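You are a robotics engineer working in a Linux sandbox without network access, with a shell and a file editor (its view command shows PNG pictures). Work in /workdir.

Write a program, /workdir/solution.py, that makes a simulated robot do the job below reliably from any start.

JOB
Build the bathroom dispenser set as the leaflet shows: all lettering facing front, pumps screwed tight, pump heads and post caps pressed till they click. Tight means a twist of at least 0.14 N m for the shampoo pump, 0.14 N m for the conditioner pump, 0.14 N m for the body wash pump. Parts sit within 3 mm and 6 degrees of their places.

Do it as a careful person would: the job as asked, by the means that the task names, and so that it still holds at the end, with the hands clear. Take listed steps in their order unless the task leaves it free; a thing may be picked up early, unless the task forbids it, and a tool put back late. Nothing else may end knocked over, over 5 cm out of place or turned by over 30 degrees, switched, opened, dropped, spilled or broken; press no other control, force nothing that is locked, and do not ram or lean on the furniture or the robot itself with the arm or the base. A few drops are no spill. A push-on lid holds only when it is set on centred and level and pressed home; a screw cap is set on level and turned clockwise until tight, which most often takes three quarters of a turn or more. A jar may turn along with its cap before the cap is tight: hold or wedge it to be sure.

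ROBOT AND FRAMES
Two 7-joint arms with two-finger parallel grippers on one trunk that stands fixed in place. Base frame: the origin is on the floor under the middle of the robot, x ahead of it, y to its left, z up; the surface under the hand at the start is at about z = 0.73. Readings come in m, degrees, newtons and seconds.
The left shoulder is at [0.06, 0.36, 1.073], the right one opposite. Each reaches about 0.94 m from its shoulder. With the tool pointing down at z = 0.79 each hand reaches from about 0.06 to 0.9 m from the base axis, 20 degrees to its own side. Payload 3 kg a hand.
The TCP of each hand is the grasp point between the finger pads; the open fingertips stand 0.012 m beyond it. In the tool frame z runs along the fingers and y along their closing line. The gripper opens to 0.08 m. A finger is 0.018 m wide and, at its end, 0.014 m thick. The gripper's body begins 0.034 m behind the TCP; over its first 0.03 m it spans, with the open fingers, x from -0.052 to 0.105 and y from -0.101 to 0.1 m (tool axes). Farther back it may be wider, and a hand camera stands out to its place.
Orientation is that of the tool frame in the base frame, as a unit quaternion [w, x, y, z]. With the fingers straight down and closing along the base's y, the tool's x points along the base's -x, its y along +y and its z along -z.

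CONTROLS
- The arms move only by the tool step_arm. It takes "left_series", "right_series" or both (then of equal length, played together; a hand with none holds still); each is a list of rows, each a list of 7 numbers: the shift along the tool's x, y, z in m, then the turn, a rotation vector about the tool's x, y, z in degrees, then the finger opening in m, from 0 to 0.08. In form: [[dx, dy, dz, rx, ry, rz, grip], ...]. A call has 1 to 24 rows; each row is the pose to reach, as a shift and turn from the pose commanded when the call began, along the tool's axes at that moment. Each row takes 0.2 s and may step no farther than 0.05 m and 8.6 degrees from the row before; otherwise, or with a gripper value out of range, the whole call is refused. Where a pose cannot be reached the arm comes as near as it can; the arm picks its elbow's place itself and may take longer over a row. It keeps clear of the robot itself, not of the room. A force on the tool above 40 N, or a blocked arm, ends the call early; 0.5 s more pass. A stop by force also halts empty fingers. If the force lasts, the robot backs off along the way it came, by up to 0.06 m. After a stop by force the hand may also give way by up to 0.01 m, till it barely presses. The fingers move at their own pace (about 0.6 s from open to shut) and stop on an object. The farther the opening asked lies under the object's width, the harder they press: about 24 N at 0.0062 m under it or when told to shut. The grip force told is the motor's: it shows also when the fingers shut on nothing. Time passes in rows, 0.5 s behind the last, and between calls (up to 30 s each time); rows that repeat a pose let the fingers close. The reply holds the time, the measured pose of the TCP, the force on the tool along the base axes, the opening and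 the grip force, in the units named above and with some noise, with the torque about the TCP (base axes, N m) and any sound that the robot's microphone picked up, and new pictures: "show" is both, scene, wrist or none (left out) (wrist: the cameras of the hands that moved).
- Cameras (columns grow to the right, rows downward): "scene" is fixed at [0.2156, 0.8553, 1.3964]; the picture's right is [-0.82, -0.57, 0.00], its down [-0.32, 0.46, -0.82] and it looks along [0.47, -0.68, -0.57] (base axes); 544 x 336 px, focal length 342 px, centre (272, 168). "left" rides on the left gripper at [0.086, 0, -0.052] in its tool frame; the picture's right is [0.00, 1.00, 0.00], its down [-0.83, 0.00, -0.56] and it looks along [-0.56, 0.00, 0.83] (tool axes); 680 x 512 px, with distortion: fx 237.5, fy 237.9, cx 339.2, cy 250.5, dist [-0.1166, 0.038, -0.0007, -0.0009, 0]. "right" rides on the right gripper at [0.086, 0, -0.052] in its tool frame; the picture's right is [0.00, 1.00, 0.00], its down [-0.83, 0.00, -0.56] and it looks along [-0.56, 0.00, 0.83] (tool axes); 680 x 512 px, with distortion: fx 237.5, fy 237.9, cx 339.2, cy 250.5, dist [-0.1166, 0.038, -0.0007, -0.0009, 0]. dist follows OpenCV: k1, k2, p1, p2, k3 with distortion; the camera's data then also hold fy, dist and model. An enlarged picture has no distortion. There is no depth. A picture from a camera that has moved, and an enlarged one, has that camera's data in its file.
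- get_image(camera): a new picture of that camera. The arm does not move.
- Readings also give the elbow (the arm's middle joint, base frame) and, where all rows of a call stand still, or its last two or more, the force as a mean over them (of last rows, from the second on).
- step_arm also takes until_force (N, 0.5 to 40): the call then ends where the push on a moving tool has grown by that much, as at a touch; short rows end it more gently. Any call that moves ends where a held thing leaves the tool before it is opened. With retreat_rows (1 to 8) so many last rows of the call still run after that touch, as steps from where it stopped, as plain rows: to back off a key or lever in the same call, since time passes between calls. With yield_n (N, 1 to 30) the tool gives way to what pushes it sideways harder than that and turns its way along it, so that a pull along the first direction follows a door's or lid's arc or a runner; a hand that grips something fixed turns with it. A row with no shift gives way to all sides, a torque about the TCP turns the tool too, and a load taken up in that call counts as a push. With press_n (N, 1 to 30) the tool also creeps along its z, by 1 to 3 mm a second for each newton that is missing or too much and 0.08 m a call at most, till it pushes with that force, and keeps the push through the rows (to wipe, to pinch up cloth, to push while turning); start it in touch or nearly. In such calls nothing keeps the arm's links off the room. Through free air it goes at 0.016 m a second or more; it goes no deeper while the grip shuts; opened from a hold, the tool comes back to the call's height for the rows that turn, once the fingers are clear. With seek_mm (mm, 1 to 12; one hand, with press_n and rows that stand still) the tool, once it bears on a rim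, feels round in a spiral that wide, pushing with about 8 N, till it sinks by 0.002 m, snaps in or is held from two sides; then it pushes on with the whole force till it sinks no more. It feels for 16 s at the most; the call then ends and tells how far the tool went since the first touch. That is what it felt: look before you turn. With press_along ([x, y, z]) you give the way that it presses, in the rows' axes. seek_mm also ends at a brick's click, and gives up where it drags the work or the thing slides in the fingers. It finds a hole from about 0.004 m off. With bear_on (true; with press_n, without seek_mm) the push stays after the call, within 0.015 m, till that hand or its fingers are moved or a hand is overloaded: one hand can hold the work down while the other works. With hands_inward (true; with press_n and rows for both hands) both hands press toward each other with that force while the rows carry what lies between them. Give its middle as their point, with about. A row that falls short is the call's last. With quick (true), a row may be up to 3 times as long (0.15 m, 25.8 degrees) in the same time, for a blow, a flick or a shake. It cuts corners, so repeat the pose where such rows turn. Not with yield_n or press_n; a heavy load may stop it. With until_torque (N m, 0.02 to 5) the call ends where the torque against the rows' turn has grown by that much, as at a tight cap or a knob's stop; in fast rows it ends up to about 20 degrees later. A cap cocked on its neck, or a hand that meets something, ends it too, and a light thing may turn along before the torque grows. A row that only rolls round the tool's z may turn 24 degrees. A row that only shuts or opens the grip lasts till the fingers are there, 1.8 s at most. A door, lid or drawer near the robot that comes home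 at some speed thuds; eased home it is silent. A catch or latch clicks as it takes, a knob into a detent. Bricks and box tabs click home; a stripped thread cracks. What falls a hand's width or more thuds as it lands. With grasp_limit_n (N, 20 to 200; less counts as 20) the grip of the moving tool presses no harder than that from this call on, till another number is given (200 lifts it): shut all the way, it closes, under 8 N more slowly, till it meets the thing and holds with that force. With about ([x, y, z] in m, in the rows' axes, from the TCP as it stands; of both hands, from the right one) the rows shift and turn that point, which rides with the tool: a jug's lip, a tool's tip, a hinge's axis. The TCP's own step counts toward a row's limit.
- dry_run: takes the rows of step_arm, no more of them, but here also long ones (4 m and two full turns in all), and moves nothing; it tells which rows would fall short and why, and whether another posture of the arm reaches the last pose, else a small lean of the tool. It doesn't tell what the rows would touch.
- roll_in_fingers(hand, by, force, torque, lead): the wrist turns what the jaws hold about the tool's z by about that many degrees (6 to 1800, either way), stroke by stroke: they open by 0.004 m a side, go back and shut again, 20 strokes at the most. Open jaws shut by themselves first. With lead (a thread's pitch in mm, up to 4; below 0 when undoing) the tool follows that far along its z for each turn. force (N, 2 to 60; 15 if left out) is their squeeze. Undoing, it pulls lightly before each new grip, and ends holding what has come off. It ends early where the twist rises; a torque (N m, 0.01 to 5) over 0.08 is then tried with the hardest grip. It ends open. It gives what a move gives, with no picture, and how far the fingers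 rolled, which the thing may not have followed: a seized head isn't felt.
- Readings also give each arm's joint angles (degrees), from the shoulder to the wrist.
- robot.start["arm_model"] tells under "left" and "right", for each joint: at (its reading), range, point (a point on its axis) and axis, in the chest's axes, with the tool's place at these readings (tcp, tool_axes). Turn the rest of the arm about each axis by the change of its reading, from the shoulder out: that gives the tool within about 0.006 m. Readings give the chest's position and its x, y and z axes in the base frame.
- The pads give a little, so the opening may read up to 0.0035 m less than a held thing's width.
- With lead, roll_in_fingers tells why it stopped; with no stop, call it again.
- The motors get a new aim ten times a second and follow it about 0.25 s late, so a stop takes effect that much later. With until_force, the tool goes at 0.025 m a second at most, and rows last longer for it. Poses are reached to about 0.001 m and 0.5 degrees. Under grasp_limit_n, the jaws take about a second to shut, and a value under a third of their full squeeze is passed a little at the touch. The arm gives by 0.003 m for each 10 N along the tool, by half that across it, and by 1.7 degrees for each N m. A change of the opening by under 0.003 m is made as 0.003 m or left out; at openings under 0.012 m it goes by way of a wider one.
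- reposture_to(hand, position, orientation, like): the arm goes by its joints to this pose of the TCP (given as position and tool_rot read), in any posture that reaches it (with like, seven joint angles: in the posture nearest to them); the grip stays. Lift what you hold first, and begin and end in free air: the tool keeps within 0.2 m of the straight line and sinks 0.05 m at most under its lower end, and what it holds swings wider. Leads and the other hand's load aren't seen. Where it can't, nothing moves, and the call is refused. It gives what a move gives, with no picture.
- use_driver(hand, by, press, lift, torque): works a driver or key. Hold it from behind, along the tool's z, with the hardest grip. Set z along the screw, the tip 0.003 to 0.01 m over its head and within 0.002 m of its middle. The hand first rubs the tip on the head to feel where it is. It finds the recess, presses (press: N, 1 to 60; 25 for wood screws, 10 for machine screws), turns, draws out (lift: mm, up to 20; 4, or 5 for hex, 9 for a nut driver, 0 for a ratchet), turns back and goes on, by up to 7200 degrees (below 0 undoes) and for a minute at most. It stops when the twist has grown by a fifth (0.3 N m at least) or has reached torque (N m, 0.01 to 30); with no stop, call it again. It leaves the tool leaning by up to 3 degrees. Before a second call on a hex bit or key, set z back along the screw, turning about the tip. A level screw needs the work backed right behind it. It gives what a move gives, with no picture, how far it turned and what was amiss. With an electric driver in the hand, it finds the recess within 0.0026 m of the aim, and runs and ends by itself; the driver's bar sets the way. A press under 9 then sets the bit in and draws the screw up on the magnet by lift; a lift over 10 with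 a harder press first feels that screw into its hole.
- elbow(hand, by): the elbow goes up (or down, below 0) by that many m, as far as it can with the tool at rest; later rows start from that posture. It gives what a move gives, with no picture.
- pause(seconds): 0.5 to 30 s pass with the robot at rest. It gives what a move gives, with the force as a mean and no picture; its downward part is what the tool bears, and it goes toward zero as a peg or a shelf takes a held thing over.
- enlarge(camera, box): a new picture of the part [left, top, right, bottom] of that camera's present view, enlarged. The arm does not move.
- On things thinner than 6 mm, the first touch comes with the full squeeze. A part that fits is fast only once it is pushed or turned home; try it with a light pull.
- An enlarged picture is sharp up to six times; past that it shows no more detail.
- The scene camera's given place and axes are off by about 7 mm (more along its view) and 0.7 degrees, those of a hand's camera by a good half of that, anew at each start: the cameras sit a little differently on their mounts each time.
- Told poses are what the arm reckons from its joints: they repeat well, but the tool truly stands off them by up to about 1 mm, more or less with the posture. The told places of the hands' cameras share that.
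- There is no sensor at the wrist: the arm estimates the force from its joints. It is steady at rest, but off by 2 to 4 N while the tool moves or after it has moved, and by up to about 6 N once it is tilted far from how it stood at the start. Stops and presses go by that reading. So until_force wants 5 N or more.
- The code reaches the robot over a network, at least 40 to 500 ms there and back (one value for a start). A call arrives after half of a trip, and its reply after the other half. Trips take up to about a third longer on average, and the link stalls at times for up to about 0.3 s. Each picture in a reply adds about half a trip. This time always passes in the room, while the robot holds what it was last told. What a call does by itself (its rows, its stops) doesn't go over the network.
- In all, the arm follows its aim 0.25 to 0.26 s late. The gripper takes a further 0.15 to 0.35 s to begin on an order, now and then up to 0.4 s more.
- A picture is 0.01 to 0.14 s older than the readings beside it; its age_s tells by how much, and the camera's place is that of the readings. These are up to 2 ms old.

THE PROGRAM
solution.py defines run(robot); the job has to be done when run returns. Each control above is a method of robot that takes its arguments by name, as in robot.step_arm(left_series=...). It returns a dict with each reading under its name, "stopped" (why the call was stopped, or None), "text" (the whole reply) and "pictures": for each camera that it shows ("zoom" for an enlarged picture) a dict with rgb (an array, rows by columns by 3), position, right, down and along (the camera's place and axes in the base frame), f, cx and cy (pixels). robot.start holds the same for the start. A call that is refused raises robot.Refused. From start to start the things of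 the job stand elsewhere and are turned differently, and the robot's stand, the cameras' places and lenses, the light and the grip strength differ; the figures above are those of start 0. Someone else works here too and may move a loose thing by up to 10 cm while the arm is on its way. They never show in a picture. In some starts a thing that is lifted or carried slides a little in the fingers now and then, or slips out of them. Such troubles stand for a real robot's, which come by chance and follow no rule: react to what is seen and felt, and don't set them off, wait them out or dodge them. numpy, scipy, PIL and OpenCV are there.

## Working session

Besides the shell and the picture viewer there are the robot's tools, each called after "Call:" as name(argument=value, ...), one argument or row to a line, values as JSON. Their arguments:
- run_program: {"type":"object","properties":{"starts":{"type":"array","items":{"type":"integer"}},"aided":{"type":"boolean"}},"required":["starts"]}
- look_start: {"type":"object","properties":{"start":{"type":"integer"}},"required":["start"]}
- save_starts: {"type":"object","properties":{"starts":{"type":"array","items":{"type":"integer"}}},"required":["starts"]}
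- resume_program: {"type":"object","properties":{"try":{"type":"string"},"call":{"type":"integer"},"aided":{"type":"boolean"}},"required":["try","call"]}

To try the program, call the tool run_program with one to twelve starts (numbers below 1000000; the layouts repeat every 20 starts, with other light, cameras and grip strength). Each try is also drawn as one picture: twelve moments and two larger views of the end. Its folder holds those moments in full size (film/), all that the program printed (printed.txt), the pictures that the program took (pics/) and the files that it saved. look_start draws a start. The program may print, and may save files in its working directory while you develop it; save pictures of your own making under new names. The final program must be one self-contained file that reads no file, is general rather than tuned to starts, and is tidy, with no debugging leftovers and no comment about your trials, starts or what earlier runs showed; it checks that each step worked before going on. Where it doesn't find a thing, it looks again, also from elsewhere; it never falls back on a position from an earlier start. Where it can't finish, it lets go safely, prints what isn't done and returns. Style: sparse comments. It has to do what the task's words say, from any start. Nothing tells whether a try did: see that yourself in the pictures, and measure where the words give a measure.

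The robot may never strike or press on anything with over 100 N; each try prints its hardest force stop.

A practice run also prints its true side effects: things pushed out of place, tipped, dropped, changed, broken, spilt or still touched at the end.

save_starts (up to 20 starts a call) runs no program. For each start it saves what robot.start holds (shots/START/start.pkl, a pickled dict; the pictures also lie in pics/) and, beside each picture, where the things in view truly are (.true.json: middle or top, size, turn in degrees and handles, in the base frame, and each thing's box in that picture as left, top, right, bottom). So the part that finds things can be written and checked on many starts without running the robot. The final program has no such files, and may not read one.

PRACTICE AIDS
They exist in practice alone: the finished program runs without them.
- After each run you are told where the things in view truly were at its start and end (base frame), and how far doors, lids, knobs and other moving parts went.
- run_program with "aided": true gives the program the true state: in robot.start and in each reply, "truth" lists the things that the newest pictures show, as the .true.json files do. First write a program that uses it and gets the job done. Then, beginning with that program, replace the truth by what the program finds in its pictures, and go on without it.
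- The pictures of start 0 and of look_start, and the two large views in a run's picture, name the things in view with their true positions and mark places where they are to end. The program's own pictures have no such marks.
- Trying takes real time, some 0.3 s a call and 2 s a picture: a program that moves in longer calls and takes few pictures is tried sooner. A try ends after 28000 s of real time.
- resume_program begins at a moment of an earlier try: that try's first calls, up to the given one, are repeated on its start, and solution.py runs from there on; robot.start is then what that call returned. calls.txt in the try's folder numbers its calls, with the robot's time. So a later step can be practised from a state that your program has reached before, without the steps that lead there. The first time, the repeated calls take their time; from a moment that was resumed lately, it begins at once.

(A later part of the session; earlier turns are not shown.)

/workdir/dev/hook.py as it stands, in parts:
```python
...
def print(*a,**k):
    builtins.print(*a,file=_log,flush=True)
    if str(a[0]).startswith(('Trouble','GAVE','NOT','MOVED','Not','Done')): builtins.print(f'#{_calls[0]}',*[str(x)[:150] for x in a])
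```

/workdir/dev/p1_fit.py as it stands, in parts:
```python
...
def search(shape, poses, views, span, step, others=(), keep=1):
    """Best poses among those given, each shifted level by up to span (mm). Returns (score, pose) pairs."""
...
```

Call:
run_program(
  starts=[50,56,57,59,44,55,46],
  aided=true,
)

```text
start 50: the program ran to its end; ended at 1385 s after 594 calls; force stops 0; side effects: none; picture: runs/046_start50/film.png
truly, at the start (base frame, m): dispenser stand middle [0.694, -0.049, 0.794], turned 49.0 degrees; shampoo bottle middle [0.728, 0.135, 0.791], turned 118.0 degrees; shampoo name plate middle [0.499, 0.288, 0.748], turned -94.0 degrees; conditioner bottle middle [0.809, 0.245, 0.791], turned 71.0 degrees; conditioner name plate middle [0.493, 0.206, 0.748], turned -94.0 degrees; body wash bottle middle [0.854, 0.354, 0.791], turned -53.0 degrees; body wash name plate middle [0.504, 0.369, 0.748], turned -94.0 degrees; lock bar middle [0.596, 0.279, 0.746], turned -98.0 degrees; shampoo pump middle [0.731, -0.302, 0.806], turned -98.0 degrees; shampoo pump head middle [0.593, -0.422, 0.74], turned -55.0 degrees; conditioner pump middle [0.723, -0.359, 0.806], turned -98.0 degrees; conditioner pump head middle [0.491, -0.235, 0.74], turned -88.0 degrees; body wash pump middle [0.715, -0.417, 0.806], turned -98.0 degrees; body wash pump head middle [0.512, -0.366, 0.74], turned -93.0 degrees; post cap middle [0.57, -0.28, 0.739], turned 82.0 degrees; post cap middle [0.627, -0.241, 0.739], turned -136.0 degrees
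truly, at the end (base frame, m): dispenser stand middle [0.541, -0.021, 0.794], turned -90.0 degrees; shampoo bottle middle [0.557, 0.041, 0.803], turned -89.0 degrees; shampoo name plate middle [0.5, 0.041, 0.756], turned -90.0 degrees; conditioner bottle middle [0.557, -0.021, 0.803], turned -89.0 degrees; conditioner name plate middle [0.501, -0.02, 0.756], turned -90.0 degrees; body wash bottle middle [0.558, -0.082, 0.803], turned -90.0 degrees; body wash name plate middle [0.5, -0.083, 0.756], turned -90.0 degrees; lock bar middle [0.557, -0.021, 0.843], turned 90.0 degrees; shampoo pump middle [0.557, 0.041, 0.827], turned -69.0 degrees; shampoo pump head middle [0.545, 0.041, 0.889], turned -91.0 degrees; conditioner pump middle [0.557, -0.021, 0.828], turned -87.0 degrees; conditioner pump head middle [0.545, -0.021, 0.889], turned -90.0 degrees; body wash pump middle [0.558, -0.082, 0.828], turned -67.0 degrees; body wash pump head middle [0.546, -0.082, 0.889], turned -90.0 degrees; post cap middle [0.557, 0.085, 0.857], turned 84.0 degrees; post cap middle [0.557, -0.127, 0.857], turned -148.0 degrees
#150 Trouble: the lock bar slipped out of the fingers.
#594 NOT PLACED []

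start 56: the program ran to its end; ended at 1522 s after 567 calls; force stops 0; side effects: none; picture: runs/046_start56/film.png
truly, at the start (base frame, m): dispenser stand middle [0.522, -0.154, 0.794], turned -17.0 degrees; shampoo bottle middle [0.615, 0.36, 0.791], turned 66.0 degrees; shampoo name plate middle [0.402, 0.215, 0.748], turned -73.0 degrees; conditioner bottle middle [0.599, 0.249, 0.791], turned 19.0 degrees; conditioner name plate middle [0.425, 0.136, 0.748], turned -73.0 degrees; body wash bottle middle [0.396, -0.023, 0.791], turned 105.0 degrees; body wash name plate middle [0.378, 0.293, 0.748], turned -73.0 degrees; lock bar middle [0.542, 0.081, 0.746], turned -83.0 degrees; shampoo pump middle [0.561, -0.318, 0.806], turned -79.0 degrees; shampoo pump head middle [0.396, -0.48, 0.74], turned -97.0 degrees; conditioner pump middle [0.571, -0.375, 0.806], turned -79.0 degrees; conditioner pump head middle [0.363, -0.304, 0.74], turned -114.0 degrees; body wash pump middle [0.582, -0.432, 0.806], turned -79.0 degrees; body wash pump head middle [0.396, -0.421, 0.74], turned -64.0 degrees; post cap middle [0.483, -0.366, 0.739], turned -105.0 degrees; post cap middle [0.416, -0.338, 0.739], turned -87.0 degrees
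truly, at the end (base frame, m): dispenser stand middle [0.439, -0.1, 0.794], turned -80.0 degrees; shampoo bottle middle [0.445, -0.036, 0.803], turned -79.0 degrees; shampoo name plate middle [0.388, -0.046, 0.756], turned -80.0 degrees; conditioner bottle middle [0.455, -0.097, 0.803], turned -79.0 degrees; conditioner name plate middle [0.399, -0.108, 0.756], turned -80.0 degrees; body wash bottle middle [0.466, -0.158, 0.803], turned -79.0 degrees; body wash name plate middle [0.409, -0.168, 0.756], turned -80.0 degrees; lock bar middle [0.456, -0.097, 0.843], turned -80.0 degrees; shampoo pump middle [0.445, -0.036, 0.827], turned -38.0 degrees; shampoo pump head middle [0.433, -0.038, 0.888], turned -80.0 degrees; conditioner pump middle [0.455, -0.097, 0.827], turned -79.0 degrees; conditioner pump head middle [0.444, -0.099, 0.888], turned -80.0 degrees; body wash pump middle [0.466, -0.158, 0.827], turned -38.0 degrees; body wash pump head middle [0.454, -0.16, 0.889], turned -79.0 degrees; post cap middle [0.437, 0.007, 0.857], turned -120.0 degrees; post cap middle [0.474, -0.202, 0.857], turned -104.0 degrees
#567 NOT PLACED []

start 57: the program ran to its end; ended at 2433 s after 965 calls; force stops 0; side effects: none; picture: runs/046_start57/film.png
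truly, at the start (base frame, m): dispenser stand middle [0.57, 0.105, 0.794], turned 105.0 degrees; shampoo bottle middle [0.687, 0.283, 0.791], turned 55.0 degrees; shampoo name plate middle [0.447, 0.371, 0.748], turned -89.0 degrees; conditioner bottle middle [0.453, 0.547, 0.791], turned 146.0 degrees; conditioner name plate middle [0.448, 0.289, 0.748], turned -89.0 degrees; body wash bottle middle [0.676, 0.373, 0.791], turned -142.0 degrees; body wash name plate middle [0.445, 0.453, 0.748], turned -89.0 degrees; lock bar middle [0.546, 0.438, 0.746], turned -100.0 degrees; shampoo pump middle [0.617, -0.098, 0.806], turned -100.0 degrees; shampoo pump head middle [0.484, -0.294, 0.74], turned -146.0 degrees; conditioner pump middle [0.606, -0.155, 0.806], turned -100.0 degrees; conditioner pump head middle [0.405, -0.073, 0.74], turned 155.0 degrees; body wash pump middle [0.596, -0.212, 0.806], turned -100.0 degrees; body wash pump head middle [0.45, -0.22, 0.74], turned -116.0 degrees; post cap middle [0.419, -0.151, 0.739], turned -88.0 degrees; post cap middle [0.53, -0.196, 0.739], turned -71.0 degrees
truly, at the end (base frame, m): dispenser stand middle [0.541, 0.081, 0.794], turned -110.0 degrees; shampoo bottle middle [0.578, 0.134, 0.803], turned -110.0 degrees; shampoo name plate middle [0.524, 0.153, 0.756], turned -110.0 degrees; conditioner bottle middle [0.556, 0.075, 0.803], turned -110.0 degrees; conditioner name plate middle [0.502, 0.094, 0.756], turned -110.0 degrees; body wash bottle middle [0.534, 0.017, 0.803], turned -109.0 degrees; body wash name plate middle [0.48, 0.036, 0.756], turned -110.0 degrees; lock bar middle [0.556, 0.074, 0.843], turned 70.0 degrees; shampoo pump middle [0.578, 0.134, 0.827], turned -129.0 degrees; shampoo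 pump head middle [0.567, 0.138, 0.889], turned -110.0 degrees; conditioner pump middle [0.556, 0.075, 0.828], turned -103.0 degrees; conditioner pump head middle [0.545, 0.079, 0.889], turned -108.0 degrees; body wash pump middle [0.534, 0.017, 0.828], turned -62.0 degrees; body wash pump head middle [0.523, 0.021, 0.888], turned -111.0 degrees; post cap middle [0.592, 0.174, 0.857], turned -106.0 degrees; post cap middle [0.519, -0.024, 0.857], turned -83.0 degrees
#398 Trouble: the body wash pump did not go in.
#508 Trouble: the body wash pump did not go in.
#728 MOVED t1813 shampoo name plate by 26 [0.559, 0.509, 0.758] y-101.0 -> [0.564, 0.49, 0.741] y-104.0 tilt 89
#745 Trouble: the shampoo name plate does not sit in its place.
#891 Trouble: the conditioner name plate slipped out of the fingers.
#965 NOT PLACED []

start 59: the program ran to its end; ended at 1398 s after 594 calls; force stops 0; side effects: none; picture: runs/046_start59/film.png
truly, at the start (base frame, m): dispenser stand middle [0.607, 0.03, 0.794], turned -83.0 degrees; shampoo bottle middle [0.682, 0.203, 0.791], turned 95.0 degrees; shampoo name plate middle [0.522, 0.322, 0.748], turned -101.0 degrees; conditioner bottle middle [0.762, 0.486, 0.791], turned 155.0 degrees; conditioner name plate middle [0.506, 0.242, 0.748], turned -101.0 degrees; body wash bottle middle [0.735, 0.02, 0.791], turned -139.0 degrees; body wash name plate middle [0.538, 0.403, 0.748], turned -101.0 degrees; lock bar middle [0.614, 0.377, 0.746], turned -82.0 degrees; shampoo pump middle [0.746, -0.178, 0.806], turned -101.0 degrees; shampoo pump head middle [0.618, -0.349, 0.74], turned -133.0 degrees; conditioner pump middle [0.735, -0.235, 0.806], turned -101.0 degrees; conditioner pump head middle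 [0.538, -0.175, 0.74], turned -98.0 degrees; body wash pump middle [0.725, -0.292, 0.806], turned -101.0 degrees; body wash pump head middle [0.494, -0.248, 0.74], turned -94.0 degrees; post cap middle [0.503, -0.089, 0.739], turned -101.0 degrees; post cap middle [0.546, -0.127, 0.739], turned -123.0 degrees
truly, at the end (base frame, m): dispenser stand middle [0.607, 0.03, 0.794], turned -83.0 degrees; shampoo bottle middle [0.616, 0.094, 0.803], turned -82.0 degrees; shampoo name plate middle [0.559, 0.086, 0.756], turned -83.0 degrees; conditioner bottle middle [0.624, 0.033, 0.803], turned -83.0 degrees; conditioner name plate middle [0.566, 0.025, 0.756], turned -83.0 degrees; body wash bottle middle [0.631, -0.029, 0.803], turned -82.0 degrees; body wash name plate middle [0.574, -0.037, 0.756], turned -83.0 degrees; lock bar middle [0.623, 0.032, 0.843], turned -83.0 degrees; shampoo pump middle [0.616, 0.094, 0.827], turned -123.0 degrees; shampoo pump head middle [0.604, 0.092, 0.888], turned -81.0 degrees; conditioner pump middle [0.624, 0.033, 0.827], turned -105.0 degrees; conditioner pump head middle [0.612, 0.031, 0.889], turned -82.0 degrees; body wash pump middle [0.631, -0.029, 0.827], turned -63.0 degrees; body wash pump head middle [0.619, -0.03, 0.889], turned -83.0 degrees; post cap middle [0.61, 0.137, 0.857], turned -95.0 degrees; post cap middle [0.636, -0.073, 0.857], turned -124.0 degrees
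#412 MOVED t1010 conditioner pump head by 65 [0.538, -0.175, 0.74] y-98.0 -> [0.566, -0.116, 0.74] y-115.0 tilt 0
#414 Trouble: the conditioner pump head is not where it was.
#594 NOT PLACED []

start 44: the program ran to its end; ended at 1531 s after 622 calls; force stops 0; side effects: none; picture: runs/046_start44/film.png
truly, at the start (base frame, m): dispenser stand middle [0.503, -0.052, 0.794], turned 57.0 degrees; shampoo bottle middle [0.473, 0.437, 0.791], turned -167.0 degrees; shampoo name plate middle [0.453, 0.257, 0.748], turned -91.0 degrees; conditioner bottle middle [0.67, 0.218, 0.791], turned 75.0 degrees; conditioner name plate middle [0.452, 0.175, 0.748], turned -91.0 degrees; body wash bottle middle [0.66, 0.298, 0.791], turned -167.0 degrees; body wash name plate middle [0.454, 0.339, 0.748], turned -91.0 degrees; lock bar middle [0.554, 0.288, 0.746], turned -95.0 degrees; shampoo pump middle [0.586, -0.26, 0.806], turned -94.0 degrees; shampoo pump head middle [0.496, -0.425, 0.74], turned -115.0 degrees; conditioner pump middle [0.581, -0.318, 0.806], turned -94.0 degrees; conditioner pump head middle [0.423, -0.224, 0.74], turned -118.0 degrees; body wash pump middle [0.577, -0.376, 0.806], turned -94.0 degrees; body wash pump head middle [0.436, -0.305, 0.74], turned -89.0 degrees; post cap middle [0.494, -0.311, 0.739], turned -129.0 degrees; post cap middle [0.501, -0.258, 0.739], turned -129.0 degrees
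truly, at the end (base frame, m): dispenser stand middle [0.52, -0.04, 0.794], turned -90.0 degrees; shampoo bottle middle [0.537, 0.023, 0.803], turned -90.0 degrees; shampoo name plate middle [0.479, 0.022, 0.756], turned -90.0 degrees; conditioner bottle middle [0.536, -0.039, 0.803], turned -89.0 degrees; conditioner name plate middle [0.479, -0.04, 0.756], turned -90.0 degrees; body wash bottle middle [0.536, -0.101, 0.803], turned -89.0 degrees; body wash name plate middle [0.479, -0.102, 0.756], turned -90.0 degrees; lock bar middle [0.536, -0.04, 0.843], turned 90.0 degrees; shampoo pump middle [0.537, 0.023, 0.828], turned -68.0 degrees; shampoo pump head middle [0.525, 0.023, 0.889], turned -89.0 degrees; conditioner pump middle [0.536, -0.039, 0.827], turned -90.0 degrees; conditioner pump head middle [0.524, -0.04, 0.889], turned -90.0 degrees; body wash pump middle [0.536, -0.101, 0.828], turned -128.0 degrees; body wash pump head middle [0.524, -0.101, 0.889], turned -90.0 degrees; post cap middle [0.536, 0.066, 0.857], turned -117.0 degrees; post cap middle [0.536, -0.146, 0.857], turned -129.0 degrees
#620 NOT PLACED []

start 55: the program ran to its end; ended at 2031 s after 798 calls; force stops 0; side effects: none; picture: runs/046_start55/film.png
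truly, at the start (base frame, m): dispenser stand middle [0.603, 0.075, 0.794], turned 97.0 degrees; shampoo bottle middle [0.742, 0.469, 0.791], turned 42.0 degrees; shampoo name plate middle [0.456, 0.357, 0.748], turned -92.0 degrees; conditioner bottle middle [0.462, 0.567, 0.791], turned -109.0 degrees; conditioner name plate middle [0.453, 0.275, 0.748], turned -92.0 degrees; body wash bottle middle [0.485, 0.029, 0.791], turned 108.0 degrees; body wash name plate middle [0.458, 0.439, 0.748], turned -92.0 degrees; lock bar middle [0.584, 0.367, 0.746], turned -63.0 degrees; shampoo pump middle [0.731, -0.151, 0.806], turned -114.0 degrees; shampoo pump head middle [0.507, -0.244, 0.74], turned -109.0 degrees; conditioner pump middle [0.707, -0.204, 0.806], turned -114.0 degrees; conditioner pump head middle [0.448, -0.095, 0.74], turned -80.0 degrees; body wash pump middle [0.683, -0.257, 0.806], turned -114.0 degrees; body wash pump head middle [0.466, -0.181, 0.74], turned -87.0 degrees; post cap middle [0.583, -0.123, 0.739], turned -167.0 degrees; post cap middle [0.537, -0.13, 0.739], turned 0.0 degrees
truly, at the end (base frame, m): dispenser stand middle [0.56, 0.06, 0.794], turned -110.0 degrees; shampoo bottle middle [0.597, 0.113, 0.803], turned -109.0 degrees; shampoo name plate middle [0.544, 0.133, 0.756], turned -110.0 degrees; conditioner bottle middle [0.575, 0.055, 0.803], turned -109.0 degrees; conditioner name plate middle [0.522, 0.075, 0.756], turned -110.0 degrees; body wash bottle middle [0.554, -0.003, 0.803], turned -109.0 degrees; body wash name plate middle [0.501, 0.016, 0.756], turned -110.0 degrees; lock bar middle [0.576, 0.054, 0.843], turned -110.0 degrees; shampoo pump middle [0.597, 0.113, 0.827], turned -149.0 degrees; shampoo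 pump head middle [0.586, 0.117, 0.888], turned -109.0 degrees; conditioner pump middle [0.575, 0.055, 0.828], turned -105.0 degrees; conditioner pump head middle [0.564, 0.059, 0.889], turned -109.0 degrees; body wash pump middle [0.554, -0.003, 0.828], turned -90.0 degrees; body wash pump head middle [0.542, 0.001, 0.889], turned -112.0 degrees; post cap middle [0.612, 0.154, 0.857], turned -155.0 degrees; post cap middle [0.538, -0.045, 0.857], turned 20.0 degrees
#400 Trouble: the body wash pump did not go in.
#513 Trouble: the body wash pump did not go in.
#796 NOT PLACED []

start 46: the program ran to its end; ended at 1378 s after 570 calls; force stops 0; side effects: none; picture: runs/046_start46/film.png
truly, at the start (base frame, m): dispenser stand middle [0.589, 0.021, 0.794], turned 6.0 degrees; shampoo bottle middle [0.789, 0.412, 0.791], turned 122.0 degrees; shampoo name plate middle [0.45, 0.376, 0.748], turned -97.0 degrees; conditioner bottle middle [0.729, 0.289, 0.791], turned -86.0 degrees; conditioner name plate middle [0.44, 0.295, 0.748], turned -97.0 degrees; body wash bottle middle [0.64, 0.149, 0.791], turned 139.0 degrees; body wash name plate middle [0.46, 0.457, 0.748], turned -97.0 degrees; lock bar middle [0.607, 0.33, 0.746], turned -109.0 degrees; shampoo pump middle [0.628, -0.096, 0.806], turned -88.0 degrees; shampoo pump head middle [0.455, -0.305, 0.74], turned -80.0 degrees; conditioner pump middle [0.63, -0.154, 0.806], turned -88.0 degrees; conditioner pump head middle [0.475, -0.156, 0.74], turned 174.0 degrees; body wash pump middle [0.632, -0.212, 0.806], turned -88.0 degrees; body wash pump head middle [0.49, -0.237, 0.74], turned -96.0 degrees; post cap middle [0.459, -0.102, 0.739], turned 125.0 degrees; post cap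 middle [0.567, -0.149, 0.739], turned -68.0 degrees
truly, at the end (base frame, m): dispenser stand middle [0.519, 0.08, 0.794], turned -60.0 degrees; shampoo bottle middle [0.502, 0.142, 0.803], turned -60.0 degrees; shampoo name plate middle [0.452, 0.113, 0.756], turned -60.0 degrees; conditioner bottle middle [0.534, 0.088, 0.803], turned -59.0 degrees; conditioner name plate middle [0.484, 0.06, 0.756], turned -61.0 degrees; body wash bottle middle [0.564, 0.035, 0.803], turned -60.0 degrees; body wash name plate middle [0.515, 0.006, 0.756], turned -60.0 degrees; lock bar middle [0.534, 0.088, 0.843], turned 120.0 degrees; shampoo pump middle [0.502, 0.142, 0.828], turned -58.0 degrees; shampoo pump head middle [0.492, 0.137, 0.889], turned -61.0 degrees; conditioner pump middle [0.534, 0.088, 0.828], turned -96.0 degrees; conditioner pump head middle [0.523, 0.082, 0.889], turned -61.0 degrees; body wash pump middle [0.564, 0.035, 0.828], turned -117.0 degrees; body wash pump head middle [0.554, 0.029, 0.889], turned -61.0 degrees; post cap middle [0.586, -0.004, 0.857], turned 125.0 degrees; post cap middle [0.48, 0.18, 0.857], turned -55.0 degrees
#568 NOT PLACED []
```

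```bash
cd /workdir/runs/046_start55; awk '/before body wash pump$/{c++} c>=1' log.txt | cut -c1-190 | head -70
```

```text
== state 330 before body wash pump
  #330 v60 t841 c83 pick body wash pump (685.7 -259.6 830.0 y-14.5 t0.0) right 0.010 (0.0 0.0 15.0 y180.0 t180.0) -69 
      #332 reposture_to {} stopped: None {}
  #335 v60 t856 c83 felt   0.2 left [ 0.4 -0.6  0.5] 
  #336 v61 t856 c83 sight body wash pump (684.7 -257.4 830.0 y-14.5 t0.0) 0.699  | err 1.7 -0.4 -0.3 y-0.0 truetilt 0
  #337 v61 t860 c83 felt   0.5 left [0.3 2.  1.2] 
  #338 v61 t862 c83 gripped   30.700 33.900 
  #341 v61 t871 c83 felt   0.3 left [ 1.   1.7 -0.7] 
  #342 v62 t871 c86 holdfits   0.79/0.0/-0.0 0.79/0.0/-0.0 0.79/0.0/-0.0 0.79/0.4/-0.0 0.55/5.9/0.0 0.54/5.9/0.0 
  #342 v62 t871 c86 sight body wash pump (554.9 -2.9 962.0 y-50.2 t0.1) 0.795 hold (0.0 0.6 0.6 y-0.0 t0.0)  | err 1.9 -0.9 -0.4 y0.0 truetilt 0
  #343 v63 t871 c86 sight stand (560.5 60.2 731.3 y-110.3 t0.0) 0.877  | err 0.5 0.2 0.8 y-0.3 truetilt 0
  #344 v64 t871 c86 sight body wash bottle (554.0 -2.6 743.8 y-110.2 t0.0) 0.778  | err 1.0 0.4 2.6 y-0.2 truetilt 0
  #346 v64 t881 c86 felt   0.3 left [-0.9  0.8 -1. ] 
  #347 v64 t882 c86 bears   [ 0.   0.2 -0.2] [-0.4 -0.6  0.6] 0 
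  #348 v64 t883 c86 bears   [-0.1  0.3  1.5] [-0.3 -1.3  3.5] 0 
  #349 v64 t887 c86 bears   [0.6 0.5 2.6] [-0.3 -0.9  6.2] 14 
  #351 v64 t894 c86 bears   [0.9 0.1 2.6] [0.8 0.3 7.6] 24 
  #353 v64 t903 c86 bears   [1.  0.4 2.6] [-1.2  0.2  6.2] 34 
  #356 v64 t915 c86 bears   [0.6 0.2 2.7] [-0.7 -0.4  8.1] 44 
  #358 v64 t918 c86 felt   0.3 left [-0.1 -0.4  1. ] 
  #359 v64 t924 c86 felt   0.8 left [0.4 1.  0.1] 
  #361 v64 t928 c86 felt   0.3 left [0.1 0.2 0.8] 
  #362 v65 t928 c88 holdfits   0.73/0.0/0.0 0.73/0.0/0.0 0.73/0.0/0.0 0.79/0.3/0.0 0.64/2.5/0.0 0.47/8.9/0.0 
  #362 v65 t928 c88 sight body wash pump (554.3 -2.5 961.3 y-50.2 t0.4) 0.787 hold (0.1 0.0 -0.0 y0.0 t0.3)  | err 1.4 -0.6 -0.1 y0.0 truetilt 0
  #363 v66 t928 c88 sight stand (560.5 60.0 731.2 y-110.3 t0.0) 0.907  | err 0.5 0.0 0.7 y-0.3 truetilt 0
  #364 v67 t928 c88 sight body wash bottle (554.5 -2.7 743.7 y-110.2 t0.0) 0.801  | err 0.5 0.3 2.5 y-0.2 truetilt 0
  #366 v67 t937 c88 felt   0.2 left [-0.1 -1.7  0.6] 
  #367 v67 t938 c88 bears   [ 0.   0.  -0.2] [0.4 0.5 1.4] 0 
  #368 v67 t940 c88 bears   [0.2 0.2 1.7] [ 0.2 -0.6  4.9] 0 
  #369 v67 t944 c88 bears   [0.7 0.4 2.8] [-2.  -0.3  5.3] 14 
  #371 v67 t951 c88 bears   [1.  0.4 2.5] [-0.2  0.1  5.9] 24 
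  #373 v67 t960 c88 bears   [0.8 0.3 2.5] [0.5 0.  6.1] 34 
  #376 v67 t971 c88 bears   [0.7 0.  2.4] [-1.4  1.4  6. ] 44 
  #378 v67 t975 c89 felt   0.3 left [ 0.8  1.1 -0.3] 
  #379 v67 t980 c89 felt   0.5 left [ 0.5 -0.3 -0.3] 
  #381 v67 t984 c89 felt   0.1 left [0.2 0.2 0.2] 
  #382 v68 t984 c91 holdfits   0.76/0.0/-0.0 0.76/0.0/-0.0 0.76/0.0/0.0 0.79/0.6/-0.0 0.70/1.9/-0.0 0.60/2.8/0.0 
  #382 v68 t984 c91 sight body wash pump (554.5 -2.6 961.1 y-50.2 t0.2) 0.757 hold (0.0 0.0 -0.0 y0.0 t0.0)  | err 1.4 -0.6 -0.2 y0.0 truetilt 0
  #383 v69 t984 c91 sight stand (560.5 60.3 731.2 y-110.3 t0.0) 0.902  | err 0.5 0.3 0.7 y-0.3 truetilt 0
  #384 v70 t984 c91 sight body wash bottle (554.2 -3.0 743.7 y-110.2 t0.0) 0.811  | err 0.2 1.0 2.5 y-0.2 truetilt 0
  #386 v70 t993 c91 felt   0.2 left [0.4 1.2 0.2] 
  #387 v70 t994 c91 bears   [-0.   0.1 -0. ] [0.3 1.2 1.1] 0 
  #388 v70 t996 c91 bears   [-0.   0.3  1.3] [-1.   0.4  3.2] 0 
  #389 v70 t997 c91 bears   [0.5 0.6 3.5] [-1.5 -0.6  7.6] 0 
  #390 v70 t1001 c91 bears   [0.6 0.8 2.9] [-0.3  0.9  5.5] 14 
  #392 v70 t1008 c91 bears   [0.7 0.4 2.8] [-0.8  1.1  5.6] 24 
  #394 v70 t1017 c91 bears   [0.1 0.2 3. ] [ 1.8 -0.6  6.6] 34 
  #397 v70 t1029 c91 bears   [0.3 0.3 2.7] [-1.4  0.5  6.4] 44 
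  #399 v70 t1032 c91 felt   0.5 left [ 1.  -1.2  0.4] 
  #400 v70 t1038 c91 felt   0.6 left [ 1.3  0.1 -0.2] 
Trouble: the body wash pump did not go in.
  #402 v70 t1041 c91 felt   0.6 left [ 0.7  0.5 -1.1] 
  #403 v70 t1043 c91 felt   0.6 left [ 0.7  0.6 -1. ] 
      #406 reposture_to {} stopped: None {}
  #408 v70 t1060 c92 felt   0.6 left [0.3 0.6 0.6] 
  #409 v71 t1060 c94 holdfits   0.72/0.0/0.0 0.72/0.0/0.0 0.72/0.0/0.0 0.72/1.9/0.0 0.71/0.3/-0.0 0.71/0.2/0.0 
  #409 v71 t1060 c94 sight body wash pump (685.1 -257.0 933.7 y-14.4 t0.3) 0.718 hold (-0.0 -0.0 -1.5 y0.0 t0.0)  | err 1.2 -0.1 -0.7 y0.0 truetilt 1
  #411 v71 t1069 c94 felt   0.4 left [0.1 0.1 0.5] 
  #412 v71 t1070 c94 bears   [0.1 0.1 0.1] [ 1.1  0.5 -1.1] 0 
  #413 v71 t1072 c94 bears   [-0.1  0.2  0.2] [ 0.5 -0.1 -0.2] 0 
  #414 v71 t1073 c94 bears   [0.2 0.1 0.2] [ 0.8 -0.5 -0.4] 0 
  #415 v71 t1074 c94 bears   [0.2 0.1 0.4] [0.8 0.1 1.5] 0 
      #427 reposture_to {} stopped: None {}
      #432 reposture_to {} stopped: None {}
      #436 reposture_to {} stopped: None {}
  #443 v81 t1126 c96 found stand (560.0 59.9 731.2 y-110.3 t0.0) 0.790  | err 0.0 -0.1 0.7 y-0.3 truetilt 0
  #443 v81 t1126 c98 cand pump rack (707.2 -204.3 730.5 y65.7 t0.0) 0.878 0.828 0.000 
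  #443 v81 t1126 c99 cand plate rack (455.4 356.8 730.5 y88.3 t0.0) 0.648 0.881 0.000 
  #443 v81 t1126 c100 cand shampoo pump head (518.4 -248.3 730.5 y-104.9 t0.0) 0.956 0.568 0.000 
  #443 v81 t1126 c101 cand conditioner pump head (460.2 -93.4 730.5 y-79.6 t0.0) 0.888 0.893 0.000 
```

```bash
cat /tmp/caps.txt /tmp/plates.txt /tmp/bottles.txt | cut -c1-230
```

```text
0 17 righ (211.07 77.29 9 yaw 125.95 tilt 90) FAIL 10
1 14 righ (166.23 31.02 9 yaw -170.32 tilt 90) [ r1.5 20/20 t90 @531,-420] [ r1.1 47/43 t0 @540,-420] [put r0.0 0/0 t0 @596,-66] 29
2 19 left (96.32 -84.02 9 yaw -40.32 tilt 90) [ r0.6 10/10 t90 @491,-420] [ r0.8 47/43 t0 @506,-60] [put r0.0 0/0 t0 @610,137] 69
3 16 left (124.47 -58.81 19 yaw 99.58 tilt 180) FAIL 5
4 14 righ (205.80 -4.47 19 yaw -60.90 tilt 180) [ r1.2 47/43 t90 @532,-146] [ r1.4 47/43 t0 @540,-420] [put r0.0 0/0 t0 @596,-66] 16
5 13 righ (144.45 13.37 9 yaw 152.89 tilt 90) FAIL 8
6 8 righ (163.29 228.23 9 yaw -75.18 tilt 90) [ r0.8 10/10 t90 @511,-390] [ r1.0 47/43 t0 @508,46] [put l0.0 0/0 t0 @516,-87] 58
7 8 left (-38.60 88.99 9 yaw 120.18 tilt 90) [ r1.2 20/20 t90 @496,-382] [ r1.0 47/43 t0 @508,46] [put l0.0 0/0 t0 @700,19] 35
8 8 righ (151.53 106.63 19 yaw 24.07 tilt 180) [ r1.4 47/43 t90 @499,46] [ l0.7 10/10 t90 @612,416] [ l1.0 47/43 t0 @508,46] [put l0.0 0/0 t0 @516,-87] 60
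9 8 righ (122.97 262.05 9 yaw 69.91 tilt 90) [ r0.8 10/10 t90 @511,-390] [ r1.0 47/43 t0 @508,46] [put l0.0 0/0 t0 @516,-87] 65
0 19 body (-139.09 -70.23 2 yaw -5.97 tilt 90) [ r1.1 20/20 t90 @508,-233] [ r0.5 47/43 t0 @500,-270] [put r0.0 26/26 t0 @574,-37] 32
1 5 cond (-66.95 -96.74 0 yaw 4.67 tilt 0) [put l0.0 26/26 t0 @515,69] 0
2 10 sham (-150.23 -51.14 2 yaw 30.39 tilt 90) [ l2.0 20/20 t90 @506,-270] [ r0.6 47/43 t0 @508,-255] [put r0.0 26/26 t0 @499,42] 29
3 1 body (-207.65 71.57 2 yaw -16.49 tilt 90) [ l0.6 47/43 t0 @409,-134] [put l0.0 26/26 t0 @515,-134] 7
4 14 body (-141.25 -22.54 28 yaw -51.35 tilt 180) FAIL 1
5 3 body (47.14 -109.02 2 yaw 24.27 tilt 90) [ r1.1 0/0 t90 @520,-44] [ r0.6 47/43 t0 @520,-30] [put r0.0 26/26 t0 @609,-141] 54
6 2 body (-157.89 -79.63 2 yaw -0.26 tilt 90) [ l1.4 0/0 t90 @460,224] [ l0.8 47/43 t0 @460,210] [put l0.0 26/26 t0 @549,-14] 54
7 9 cond (-7.15 -99.97 28 yaw -21.53 tilt 180) [ r0.6 47/43 t90 @395,146] [ l1.1 0/0 t90 @680,404] [ l0.8 47/43 t0 @409,-124] [put r1.3 20/20 t0 @459,83] 46
8 7 cond (-29.29 -129.61 2 yaw -155.69 tilt 90) [ l1.2 0/0 t90 @580,434] [ l0.7 47/43 t0 @502,5] [put l0.0 26/26 t0 @600,-44] 32
9 4 cond (-155.46 -91.32 2 yaw -23.95 tilt 90) [ r2.1 20/20 t90 @393,-348] [ r0.9 47/43 t0 @405,-253] [put r0.0 26/26 t0 @479,-40] 73
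10 3 cond (9.58 -153.64 2 yaw 83.16 tilt 90) [ l1.1 0/0 t90 @520,-44] [ r0.6 47/43 t0 @520,-30] [put r0.0 26/26 t0 @649,-94] 78
11 2 sham (-232.54 -128 2 yaw 153.25 tilt 90) [ l1.6 0/0 t90 @460,224] [ l0.8 47/43 t0 @460,210] [put l0.0 26/26 t0 @570,108] 131
12 7 cond (-19.16 -136.96 2 yaw 58.55 tilt 90) [ l1.2 0/0 t90 @548,427] [ l0.7 47/43 t0 @500,450] [put l0.0 26/26 t0 @600,-44] 43
13 17 body (-33.36 -98.56 2 yaw 147.79 tilt 90) FAIL 3
14 3 body (-125.65 -242.79 2 yaw 31.17 tilt 90) [ l1.1 0/0 t90 @520,-44] [ r0.6 47/43 t0 @520,-30] [put r0.0 26/26 t0 @609,-141] 60
15 9 cond (-64.47 -83.70 28 yaw 78.35 tilt 180) FAIL 1
16 10 cond (-140.62 -52.89 0 yaw 45.45 tilt 0) FAIL 1
17 1 body (-407.38 56.20 2 yaw -6.87 tilt 90) [ l1.5 0/0 t90 @420,464] [ l0.6 47/43 t0 @409,-134] [put l0.0 26/26 t0 @515,-134] 18
18 7 body (44.33 -128.91 2 yaw 92.63 tilt 90) [ r1.2 0/0 t90 @508,-323] [ r0.7 47/43 t0 @502,5] [put l0.0 26/26 t0 @546,-75] 42
19 14 sham (-101.77 -83.41 2 yaw -4.47 tilt 90) [ r1.1 0/0 t90 @546,-210] [ r1.2 47/43 t0 @560,-210] [put r0.0 26/26 t0 @539,102] 25
0 7 (765.95 75.04 754.00 yaw -97.32 tilt 90.00) [ r1.4 0/0 t90 @616,-348] [ r1.4 45/45 t0 @640,-390] [put r0.0 0/0 t0 @574,-125] 10
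1 12 (771.16 213.62 742.72 yaw -88.74 tilt 32.00) [ l0.5 17/15 t0 @780,480] [put l0.0 0/0 t0 @598,112] 3
2 6 (698.01 163.75 753.99 yaw -39.16 tilt 88.00) [ l0.2 2/0 t90 @700,222] [ l1.4 35/55 t0 @700,270] [put l0.0 0/0 t0 @570,92] 7
3 13 (636.76 224.20 751.93 yaw 140.84 tilt 66.00) [ l0.8 36/30 t0 @660,90] [put l0.0 0/0 t0 @592,-77] 3
4 13 (668.10 56.81 754.00 yaw -35.20 tilt 90.00) [ l0.1 0/0 t90 @702,66] [ r1.5 35/55 t0 @660,90] [put r0.0 0/0 t0 @592,-77] 9
5 19 (739.69 364.06 751.57 yaw -43.33 tilt 64.00) [ l1.9 9/55 t0 @740,480] [put l0.0 0/0 t0 @623,32] 2
6 13 (718.13 218.08 754.00 yaw 18.62 tilt 90.00) [ l0.0 0/0 t90 @636,48] [ l1.4 35/55 t0 @660,90] [put l0.0 0/0 t0 @592,-77] 8
7 2 (718.54 239.66 754.00 yaw 109.09 tilt 90.00) [ l1.4 35/55 t0 @760,360] [put l0.0 0/0 t0 @605,-24] 2
8 2 (683.34 355.91 754.00 yaw -67.02 tilt 90.00) [ l2.3 35/55 t0 @700,330] [put l0.0 0/0 t0 @627,98] 2
9 19 (697.46 121.05 753.99 yaw -4.41 tilt 88.00) [body wash bottle r0.4 0/0 t0 @620,-240] [ l0.0 2/0 t90 @720,228] [ l1.7 35/55 t0 @720,210] [put l0.0 0/0 t0 @615,93] 8
10 15 (528.47 23.88 754.00 yaw -61.76 tilt 90.00) [ r1.4 35/55 t0 @460,30] [put l0.0 0/0 t0 @642,143] 3
11 2 (643.20 287.43 750.78 yaw -143.46 tilt 60.00) [ l1.5 5/55 t0 @700,270] [put l0.0 0/0 t0 @627,98] 3
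12 11 (716.95 181.21 754.00 yaw -118.64 tilt 90.00) [ l0.0 0/0 t90 @780,252] [ l1.4 35/55 t0 @780,300] [put l0.0 0/0 t0 @634,28] 8
13 18 (735.19 222.81 749.90 yaw -65.63 tilt 56.00) [conditioner bottle l0.0 0/0 t0 @620,450] [ l0.6 34/0 t90 @660,258] [ l1.5 45/45 t0 @660,210] [put l0.0 0/0 t0 @534,24] 10
14 15 (526.58 349.91 750.78 yaw -91.32 tilt 60.00) [ l1.4 5/55 t0 @680,480] [put l0.0 0/0 t0 @588,174] 2
15 6 (647.97 236.65 750.35 yaw -167.62 tilt 58.00) [ r1.6 13/45 t0 @620,-390] [put r0.0 0/0 t0 @570,92] 4
16 10 (742.41 164.01 754.00 yaw 33.87 tilt 90.00) [ l0.0 0/0 t90 @720,72] [ l1.7 35/55 t0 @720,90] [put l0.0 0/0 t0 @556,-20] 8
17 14 (737.52 373.63 752.25 yaw -159.21 tilt 68.00) [ l0.8 38/30 t0 @780,480] [put l0.0 0/0 t0 @596,-22] 2
18 17 (514.59 258.28 752.25 yaw 101.10 tilt 68.00) [ l0.8 38/30 t0 @400,150] [put l0.0 0/0 t0 @554,72] 2
19 15 (524.52 319.85 746.06 yaw -103.10 tilt 42.00) [ l1.4 13/55 t0 @680,480] [put l0.0 0/0 t0 @588,174] 5
```

```bash
cd /workdir/runs; for r in 046_start55 046_start57 042_start31 046_start50 046_start44 046_start46 046_start56 046_start59; do echo == $r; awk '/before shampoo pump$/{c=1} /before shampoo pump head/{c=0} c' $r/log.txt | grep -E 'hold \(|sight .* bottle|bears|Trouble|turned' | python3 -c "
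import sys,re
out=''
for l in sys.stdin:
    if 'hold (' in l:
        m=re.search(r'sight (\w+).* y(-?[\d.]+) t([\d.]+)\) [\d.]+ hold \((\S+) (\S+) (\S+) .*err (\S+) (\S+) (\S+)',l); out+='\n%s y%s t%s d(%s %s %s) e(%s %s)'%(m[1][:4],m[2],m[3],m[4],m[5],m[6],m[7],m[8])
    elif 'bottle' in l:
        m=re.search(r'\) ([\d.]+) .*err (\S+) (\S+)',l); out+=' bottle %s e(%s %s) '%(m[1][:4],m[2],m[3]) if m else ''
    elif 'bears' in l:
        m=re.search(r'\[(.*?)\] \[.*\] (\d+)',l); out+=' '+m[1].split()[2]+('*' if m[2]!='0' else '')
    elif 'turned' in l: out+='' if out.endswith('OK') else ' OK'
print(out)"; done
```

```text
== 046_start55

sham y-50.3 t0.3 d(-0.0 0.4 0.7) e(1.7 -0.5) bottle 0.78 e(0.6 0.2)  0.3 1.5 2.7* 2.8* 0.2* 0.1 -0.5 OK
cond y-10.3 t0.3 d(0.0 0.2 0.5) e(0.9 0.3) bottle 0.82 e(0.9 -0.1)  0.3 0.3 0.6 0.3 OK
body y-50.2 t0.1 d(0.0 0.6 0.6) e(1.9 -0.9) bottle 0.77 e(1.0 0.4)  -0.2 1.5 2.6* 2.6* 2.6* 2.7*
body y-50.2 t0.4 d(0.1 0.0 -0.0) e(1.4 -0.6) bottle 0.80 e(0.5 0.3)  -0.2 1.7 2.8* 2.5* 2.5* 2.4*
body y-50.2 t0.2 d(0.0 0.0 -0.0) e(1.4 -0.6) bottle 0.81 e(0.2 1.0)  -0. 1.3 3.5 2.9* 2.8* 3.* 2.7*
body y-14.4 t0.3 d(-0.0 -0.0 -1.5) e(1.2 -0.1) 0.1 0.2 0.2 0.4
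body y9.9 t0.0 d(0.0 0.2 0.5) e(1.9 -0.2) bottle 0.76 e(0.2 0.1)  -0. 1.4 3.6 2.9* 2.9* 3.* 2.7*
body y9.9 t0.2 d(-0.0 0.0 -0.0) e(1.1 -0.4) bottle 0.74 e(0.1 0.3)  -0.1 1.4 3.6 2.8* 2.8* 3.1* 2.8*
body y9.9 t0.6 d(0.2 0.0 0.1) e(2.0 -0.1) bottle 0.71 e(0.1 0.4)  -0. 1.6 2.7* 2.7* 2.7* 2.7*
body y-14.6 t0.3 d(0.0 -0.0 -0.0) e(1.5 -0.8) 0.4 0.4 0.3 0.6
body y9.8 t0.2 d(0.0 -0.2 0.6) e(1.3 0.4) bottle 0.77 e(0.5 -0.5)  0.2 1.5 2.7* 2.9* 0.2* -0.2 0. OK
== 046_start57

sham y-50.2 t0.6 d(0.1 0.6 0.3) e(1.3 -1.0) bottle 0.80 e(1.4 -0.5)  0. 1.6 2.8* 2.9* 2.9* 3.*
sham y-50.2 t0.3 d(0.0 0.0 -0.0) e(1.8 -0.9) bottle 0.79 e(1.5 0.0)  0.2 1.9 0.1* -0.3 -0.2 OK
cond y-30.2 t0.2 d(0.0 0.5 -2.3) e(1.5 -0.1) bottle 0.81 e(1.2 -0.4)  -0.4 0. -0.6 -0.2 OK
body y-50.4 t0.1 d(0.0 0.4 0.1) e(1.1 -0.6) bottle 0.75 e(1.0 0.0)  0. 1.6 3.* 2.7* 2.7* 2.5*
body y-50.4 t0.4 d(0.1 0.1 -0.0) e(1.9 -1.2) bottle 0.76 e(0.6 0.1)  0.2 1.6 2.8* 2.7* 2.7* 2.7*
body y-50.4 t0.1 d(0.0 0.0 -0.1) e(1.5 -0.7) bottle 0.75 e(1.4 0.4)  0. 1.6 2.5* 2.5* 2.5* 2.4*
body y-20.8 t0.2 d(0.1 -0.0 -0.0) e(1.3 0.1) 0.3 -0. 0.1 0.3
body y-49.9 t0.2 d(-0.0 0.2 -3.6) e(1.7 -0.8) bottle 0.78 e(0.7 0.2)  0.5 1.9 2.8* 2.7* 2.5* 2.5*
body y-50.4 t0.2 d(0.0 0.0 -0.1) e(1.7 -1.4) bottle 0.77 e(1.3 -0.3)  0.3 1.5 2.7* 2.8* 2.8* 2.5*
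body y-50.4 t0.2 d(0.0 -0.0 -0.0) e(1.5 -1.2) bottle 0.76 e(1.2 -0.0)  0.5 1.7 2.9* 2.5* 2.6* 2.5*
body y-20.9 t0.2 d(0.0 -0.0 -0.5) e(1.1 -0.8) 0. 0.1 0.2 0.
body y9.6 t0.3 d(0.0 -0.1 -3.0) e(1.5 0.9) bottle 0.76 e(1.2 0.1)  -0.1 2. 2.7* -0.2* 0.1 0.1 OK
== 042_start31

sham y9.8 t0.0 d(0.0 -0.6 0.2) e(0.4 0.6) bottle 0.78 e(0.3 1.1)  0.6 2.5 2.8* 2.7* -0.1* -0.3 0.3 OK
cond y30.2 t0.1 d(0.0 -0.6 0.3) e(0.1 0.7) bottle 0.78 e(-0.2 1.1)  0. 0.3 0.1 0.1 OK
body y70.0 t0.4 d(0.0 -0.1 0.2) e(0.3 1.2) bottle 0.75 e(-0.5 1.0)  1. 1.9 2.7* 2.8* 2.9* 2.6*
body y70.0 t0.7 d(0.2 -0.0 -0.0) e(0.4 0.8) bottle 0.78 e(-0.4 0.6)  0.6 1.7 2.7* 2.5* 2.6* 2.8*
body y70.0 t0.2 d(0.0 -0.0 -0.1) e(0.2 1.3) bottle 0.80 e(-0.6 1.1)  0.6 1.3 3.7 2.6* 2.6* 2.7* 2.7*
body y49.9 t2.4 d(0.6 0.1 0.1) e(1.6 2.4) -0.4 -0.1 0.2 0.3
body y10.3 t0.8 d(0.2 -0.2 0.3) e(0.3 0.2) bottle 0.71 e(-0.3 1.0)  0.2 2.1 2.6* 2.6* 2.7* 0.1* 0.3 0.2 OK
== 046_start50

sham y30.0 t0.3 d(0.0 -0.0 0.5) e(0.1 0.9) bottle 0.78 e(-0.4 0.6)  0.7 1.8 2.8* 2.7* 0.2* -0.1 0.3 OK
cond y10.0 t0.2 d(0.0 0.4 0.5) e(0.7 1.1) bottle 0.78 e(-0.6 0.6)  0.4 0.5 0.1 0.6 OK
body y30.3 t0.2 d(0.0 -0.2 0.4) e(0.2 0.9) bottle 0.81 e(-1.2 0.3)  0.8 1.4 2.6* 2.9* 2.8* 0.* -0.1 0.4 OK
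== 046_start44

sham y29.8 t0.3 d(0.0 -0.0 0.4) e(1.4 0.7) bottle 0.76 e(0.4 -0.3)  0.4 2. 2.7* 2.4* 0.3* 0.2 0.5 OK
cond y9.8 t0.1 d(0.0 0.0 0.6) e(0.8 0.2) bottle 0.80 e(-0.6 -0.2)  0.7 1.9 2.7* 2.8* 3.* 2.7*
cond y9.8 t0.1 d(0.0 0.0 -0.1) e(-0.1 0.1) bottle 0.77 e(-0.1 -0.3)  0.6 1.6 2.8* 2.7* 2.9* 0.2* 0.5 0.2 OK
body y-30.3 t0.1 d(-0.0 0.7 -3.7) e(0.9 -0.5) bottle 0.75 e(-0.0 0.2)  -0.2 1.5 2.7* 2.8* 2.8* 0.* -0.1 -0.6 OK
== 046_start46

sham y59.9 t0.3 d(0.0 0.3 0.8) e(-0.3 0.3) bottle 0.84 e(-0.1 -0.4)  0. 0.3 -0.3 -0.3 OK
cond y19.7 t0.1 d(0.0 -0.1 0.4) e(0.7 -0.5) bottle 0.80 e(0.1 -0.7)  0.6 0.5 0.4 0.3 OK
body y-0.3 t0.2 d(0.0 0.2 0.3) e(0.7 0.0) bottle 0.78 e(-0.2 -0.3)  0.6 0.2 0.5 0.4 OK
== 046_start56

sham y40.1 t0.1 d(0.0 0.3 0.1) e(0.6 1.0) bottle 0.74 e(-0.3 0.4)  -0.2 -0.2 -0.2 -0.3 OK
cond y0.3 t0.1 d(0.0 0.2 0.6) e(0.0 -0.1) bottle 0.78 e(-0.6 -0.1)  0.2 0.4 0.2 0. OK
body y39.7 t0.1 d(0.0 0.0 0.2) e(-0.3 0.6) bottle 0.73 e(0.0 0.6)  0. 0.2 -0.3 -0.3 OK
== 046_start59

sham y-22.7 t0.3 d(0.0 0.5 0.6) e(0.9 -0.1) bottle 0.80 e(0.2 0.1)  -0.1 -0.3 -0.5 -0.4 OK
cond y-2.7 t0.2 d(0.0 0.4 0.5) e(0.9 -0.0) bottle 0.79 e(0.2 0.7)  0.3 0.1 0. -0.3 OK
body y36.9 t0.1 d(0.0 0.0 0.5) e(0.6 0.8) bottle 0.47 e(0.6 0.9)  bottle 0.78 e(-0.2 0.1)  0.1 1.6 2.7* 2.4* 2.6* 2.6*
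body y-23.0 t0.2 d(0.0 0.0 -0.1) e(0.1 0.3) bottle 0.81 e(-0.6 0.2)  0.2 1.5 2.9* 2.6* 2.8* 2.7*
body y36.9 t0.0 d(0.0 0.0 -0.0) e(-0.5 0.1) bottle 0.78 e(-0.4 -0.5)  0.4 1.3 3.5 2.8* 2.8* 2.9* -0.7* -0.2 OK
```

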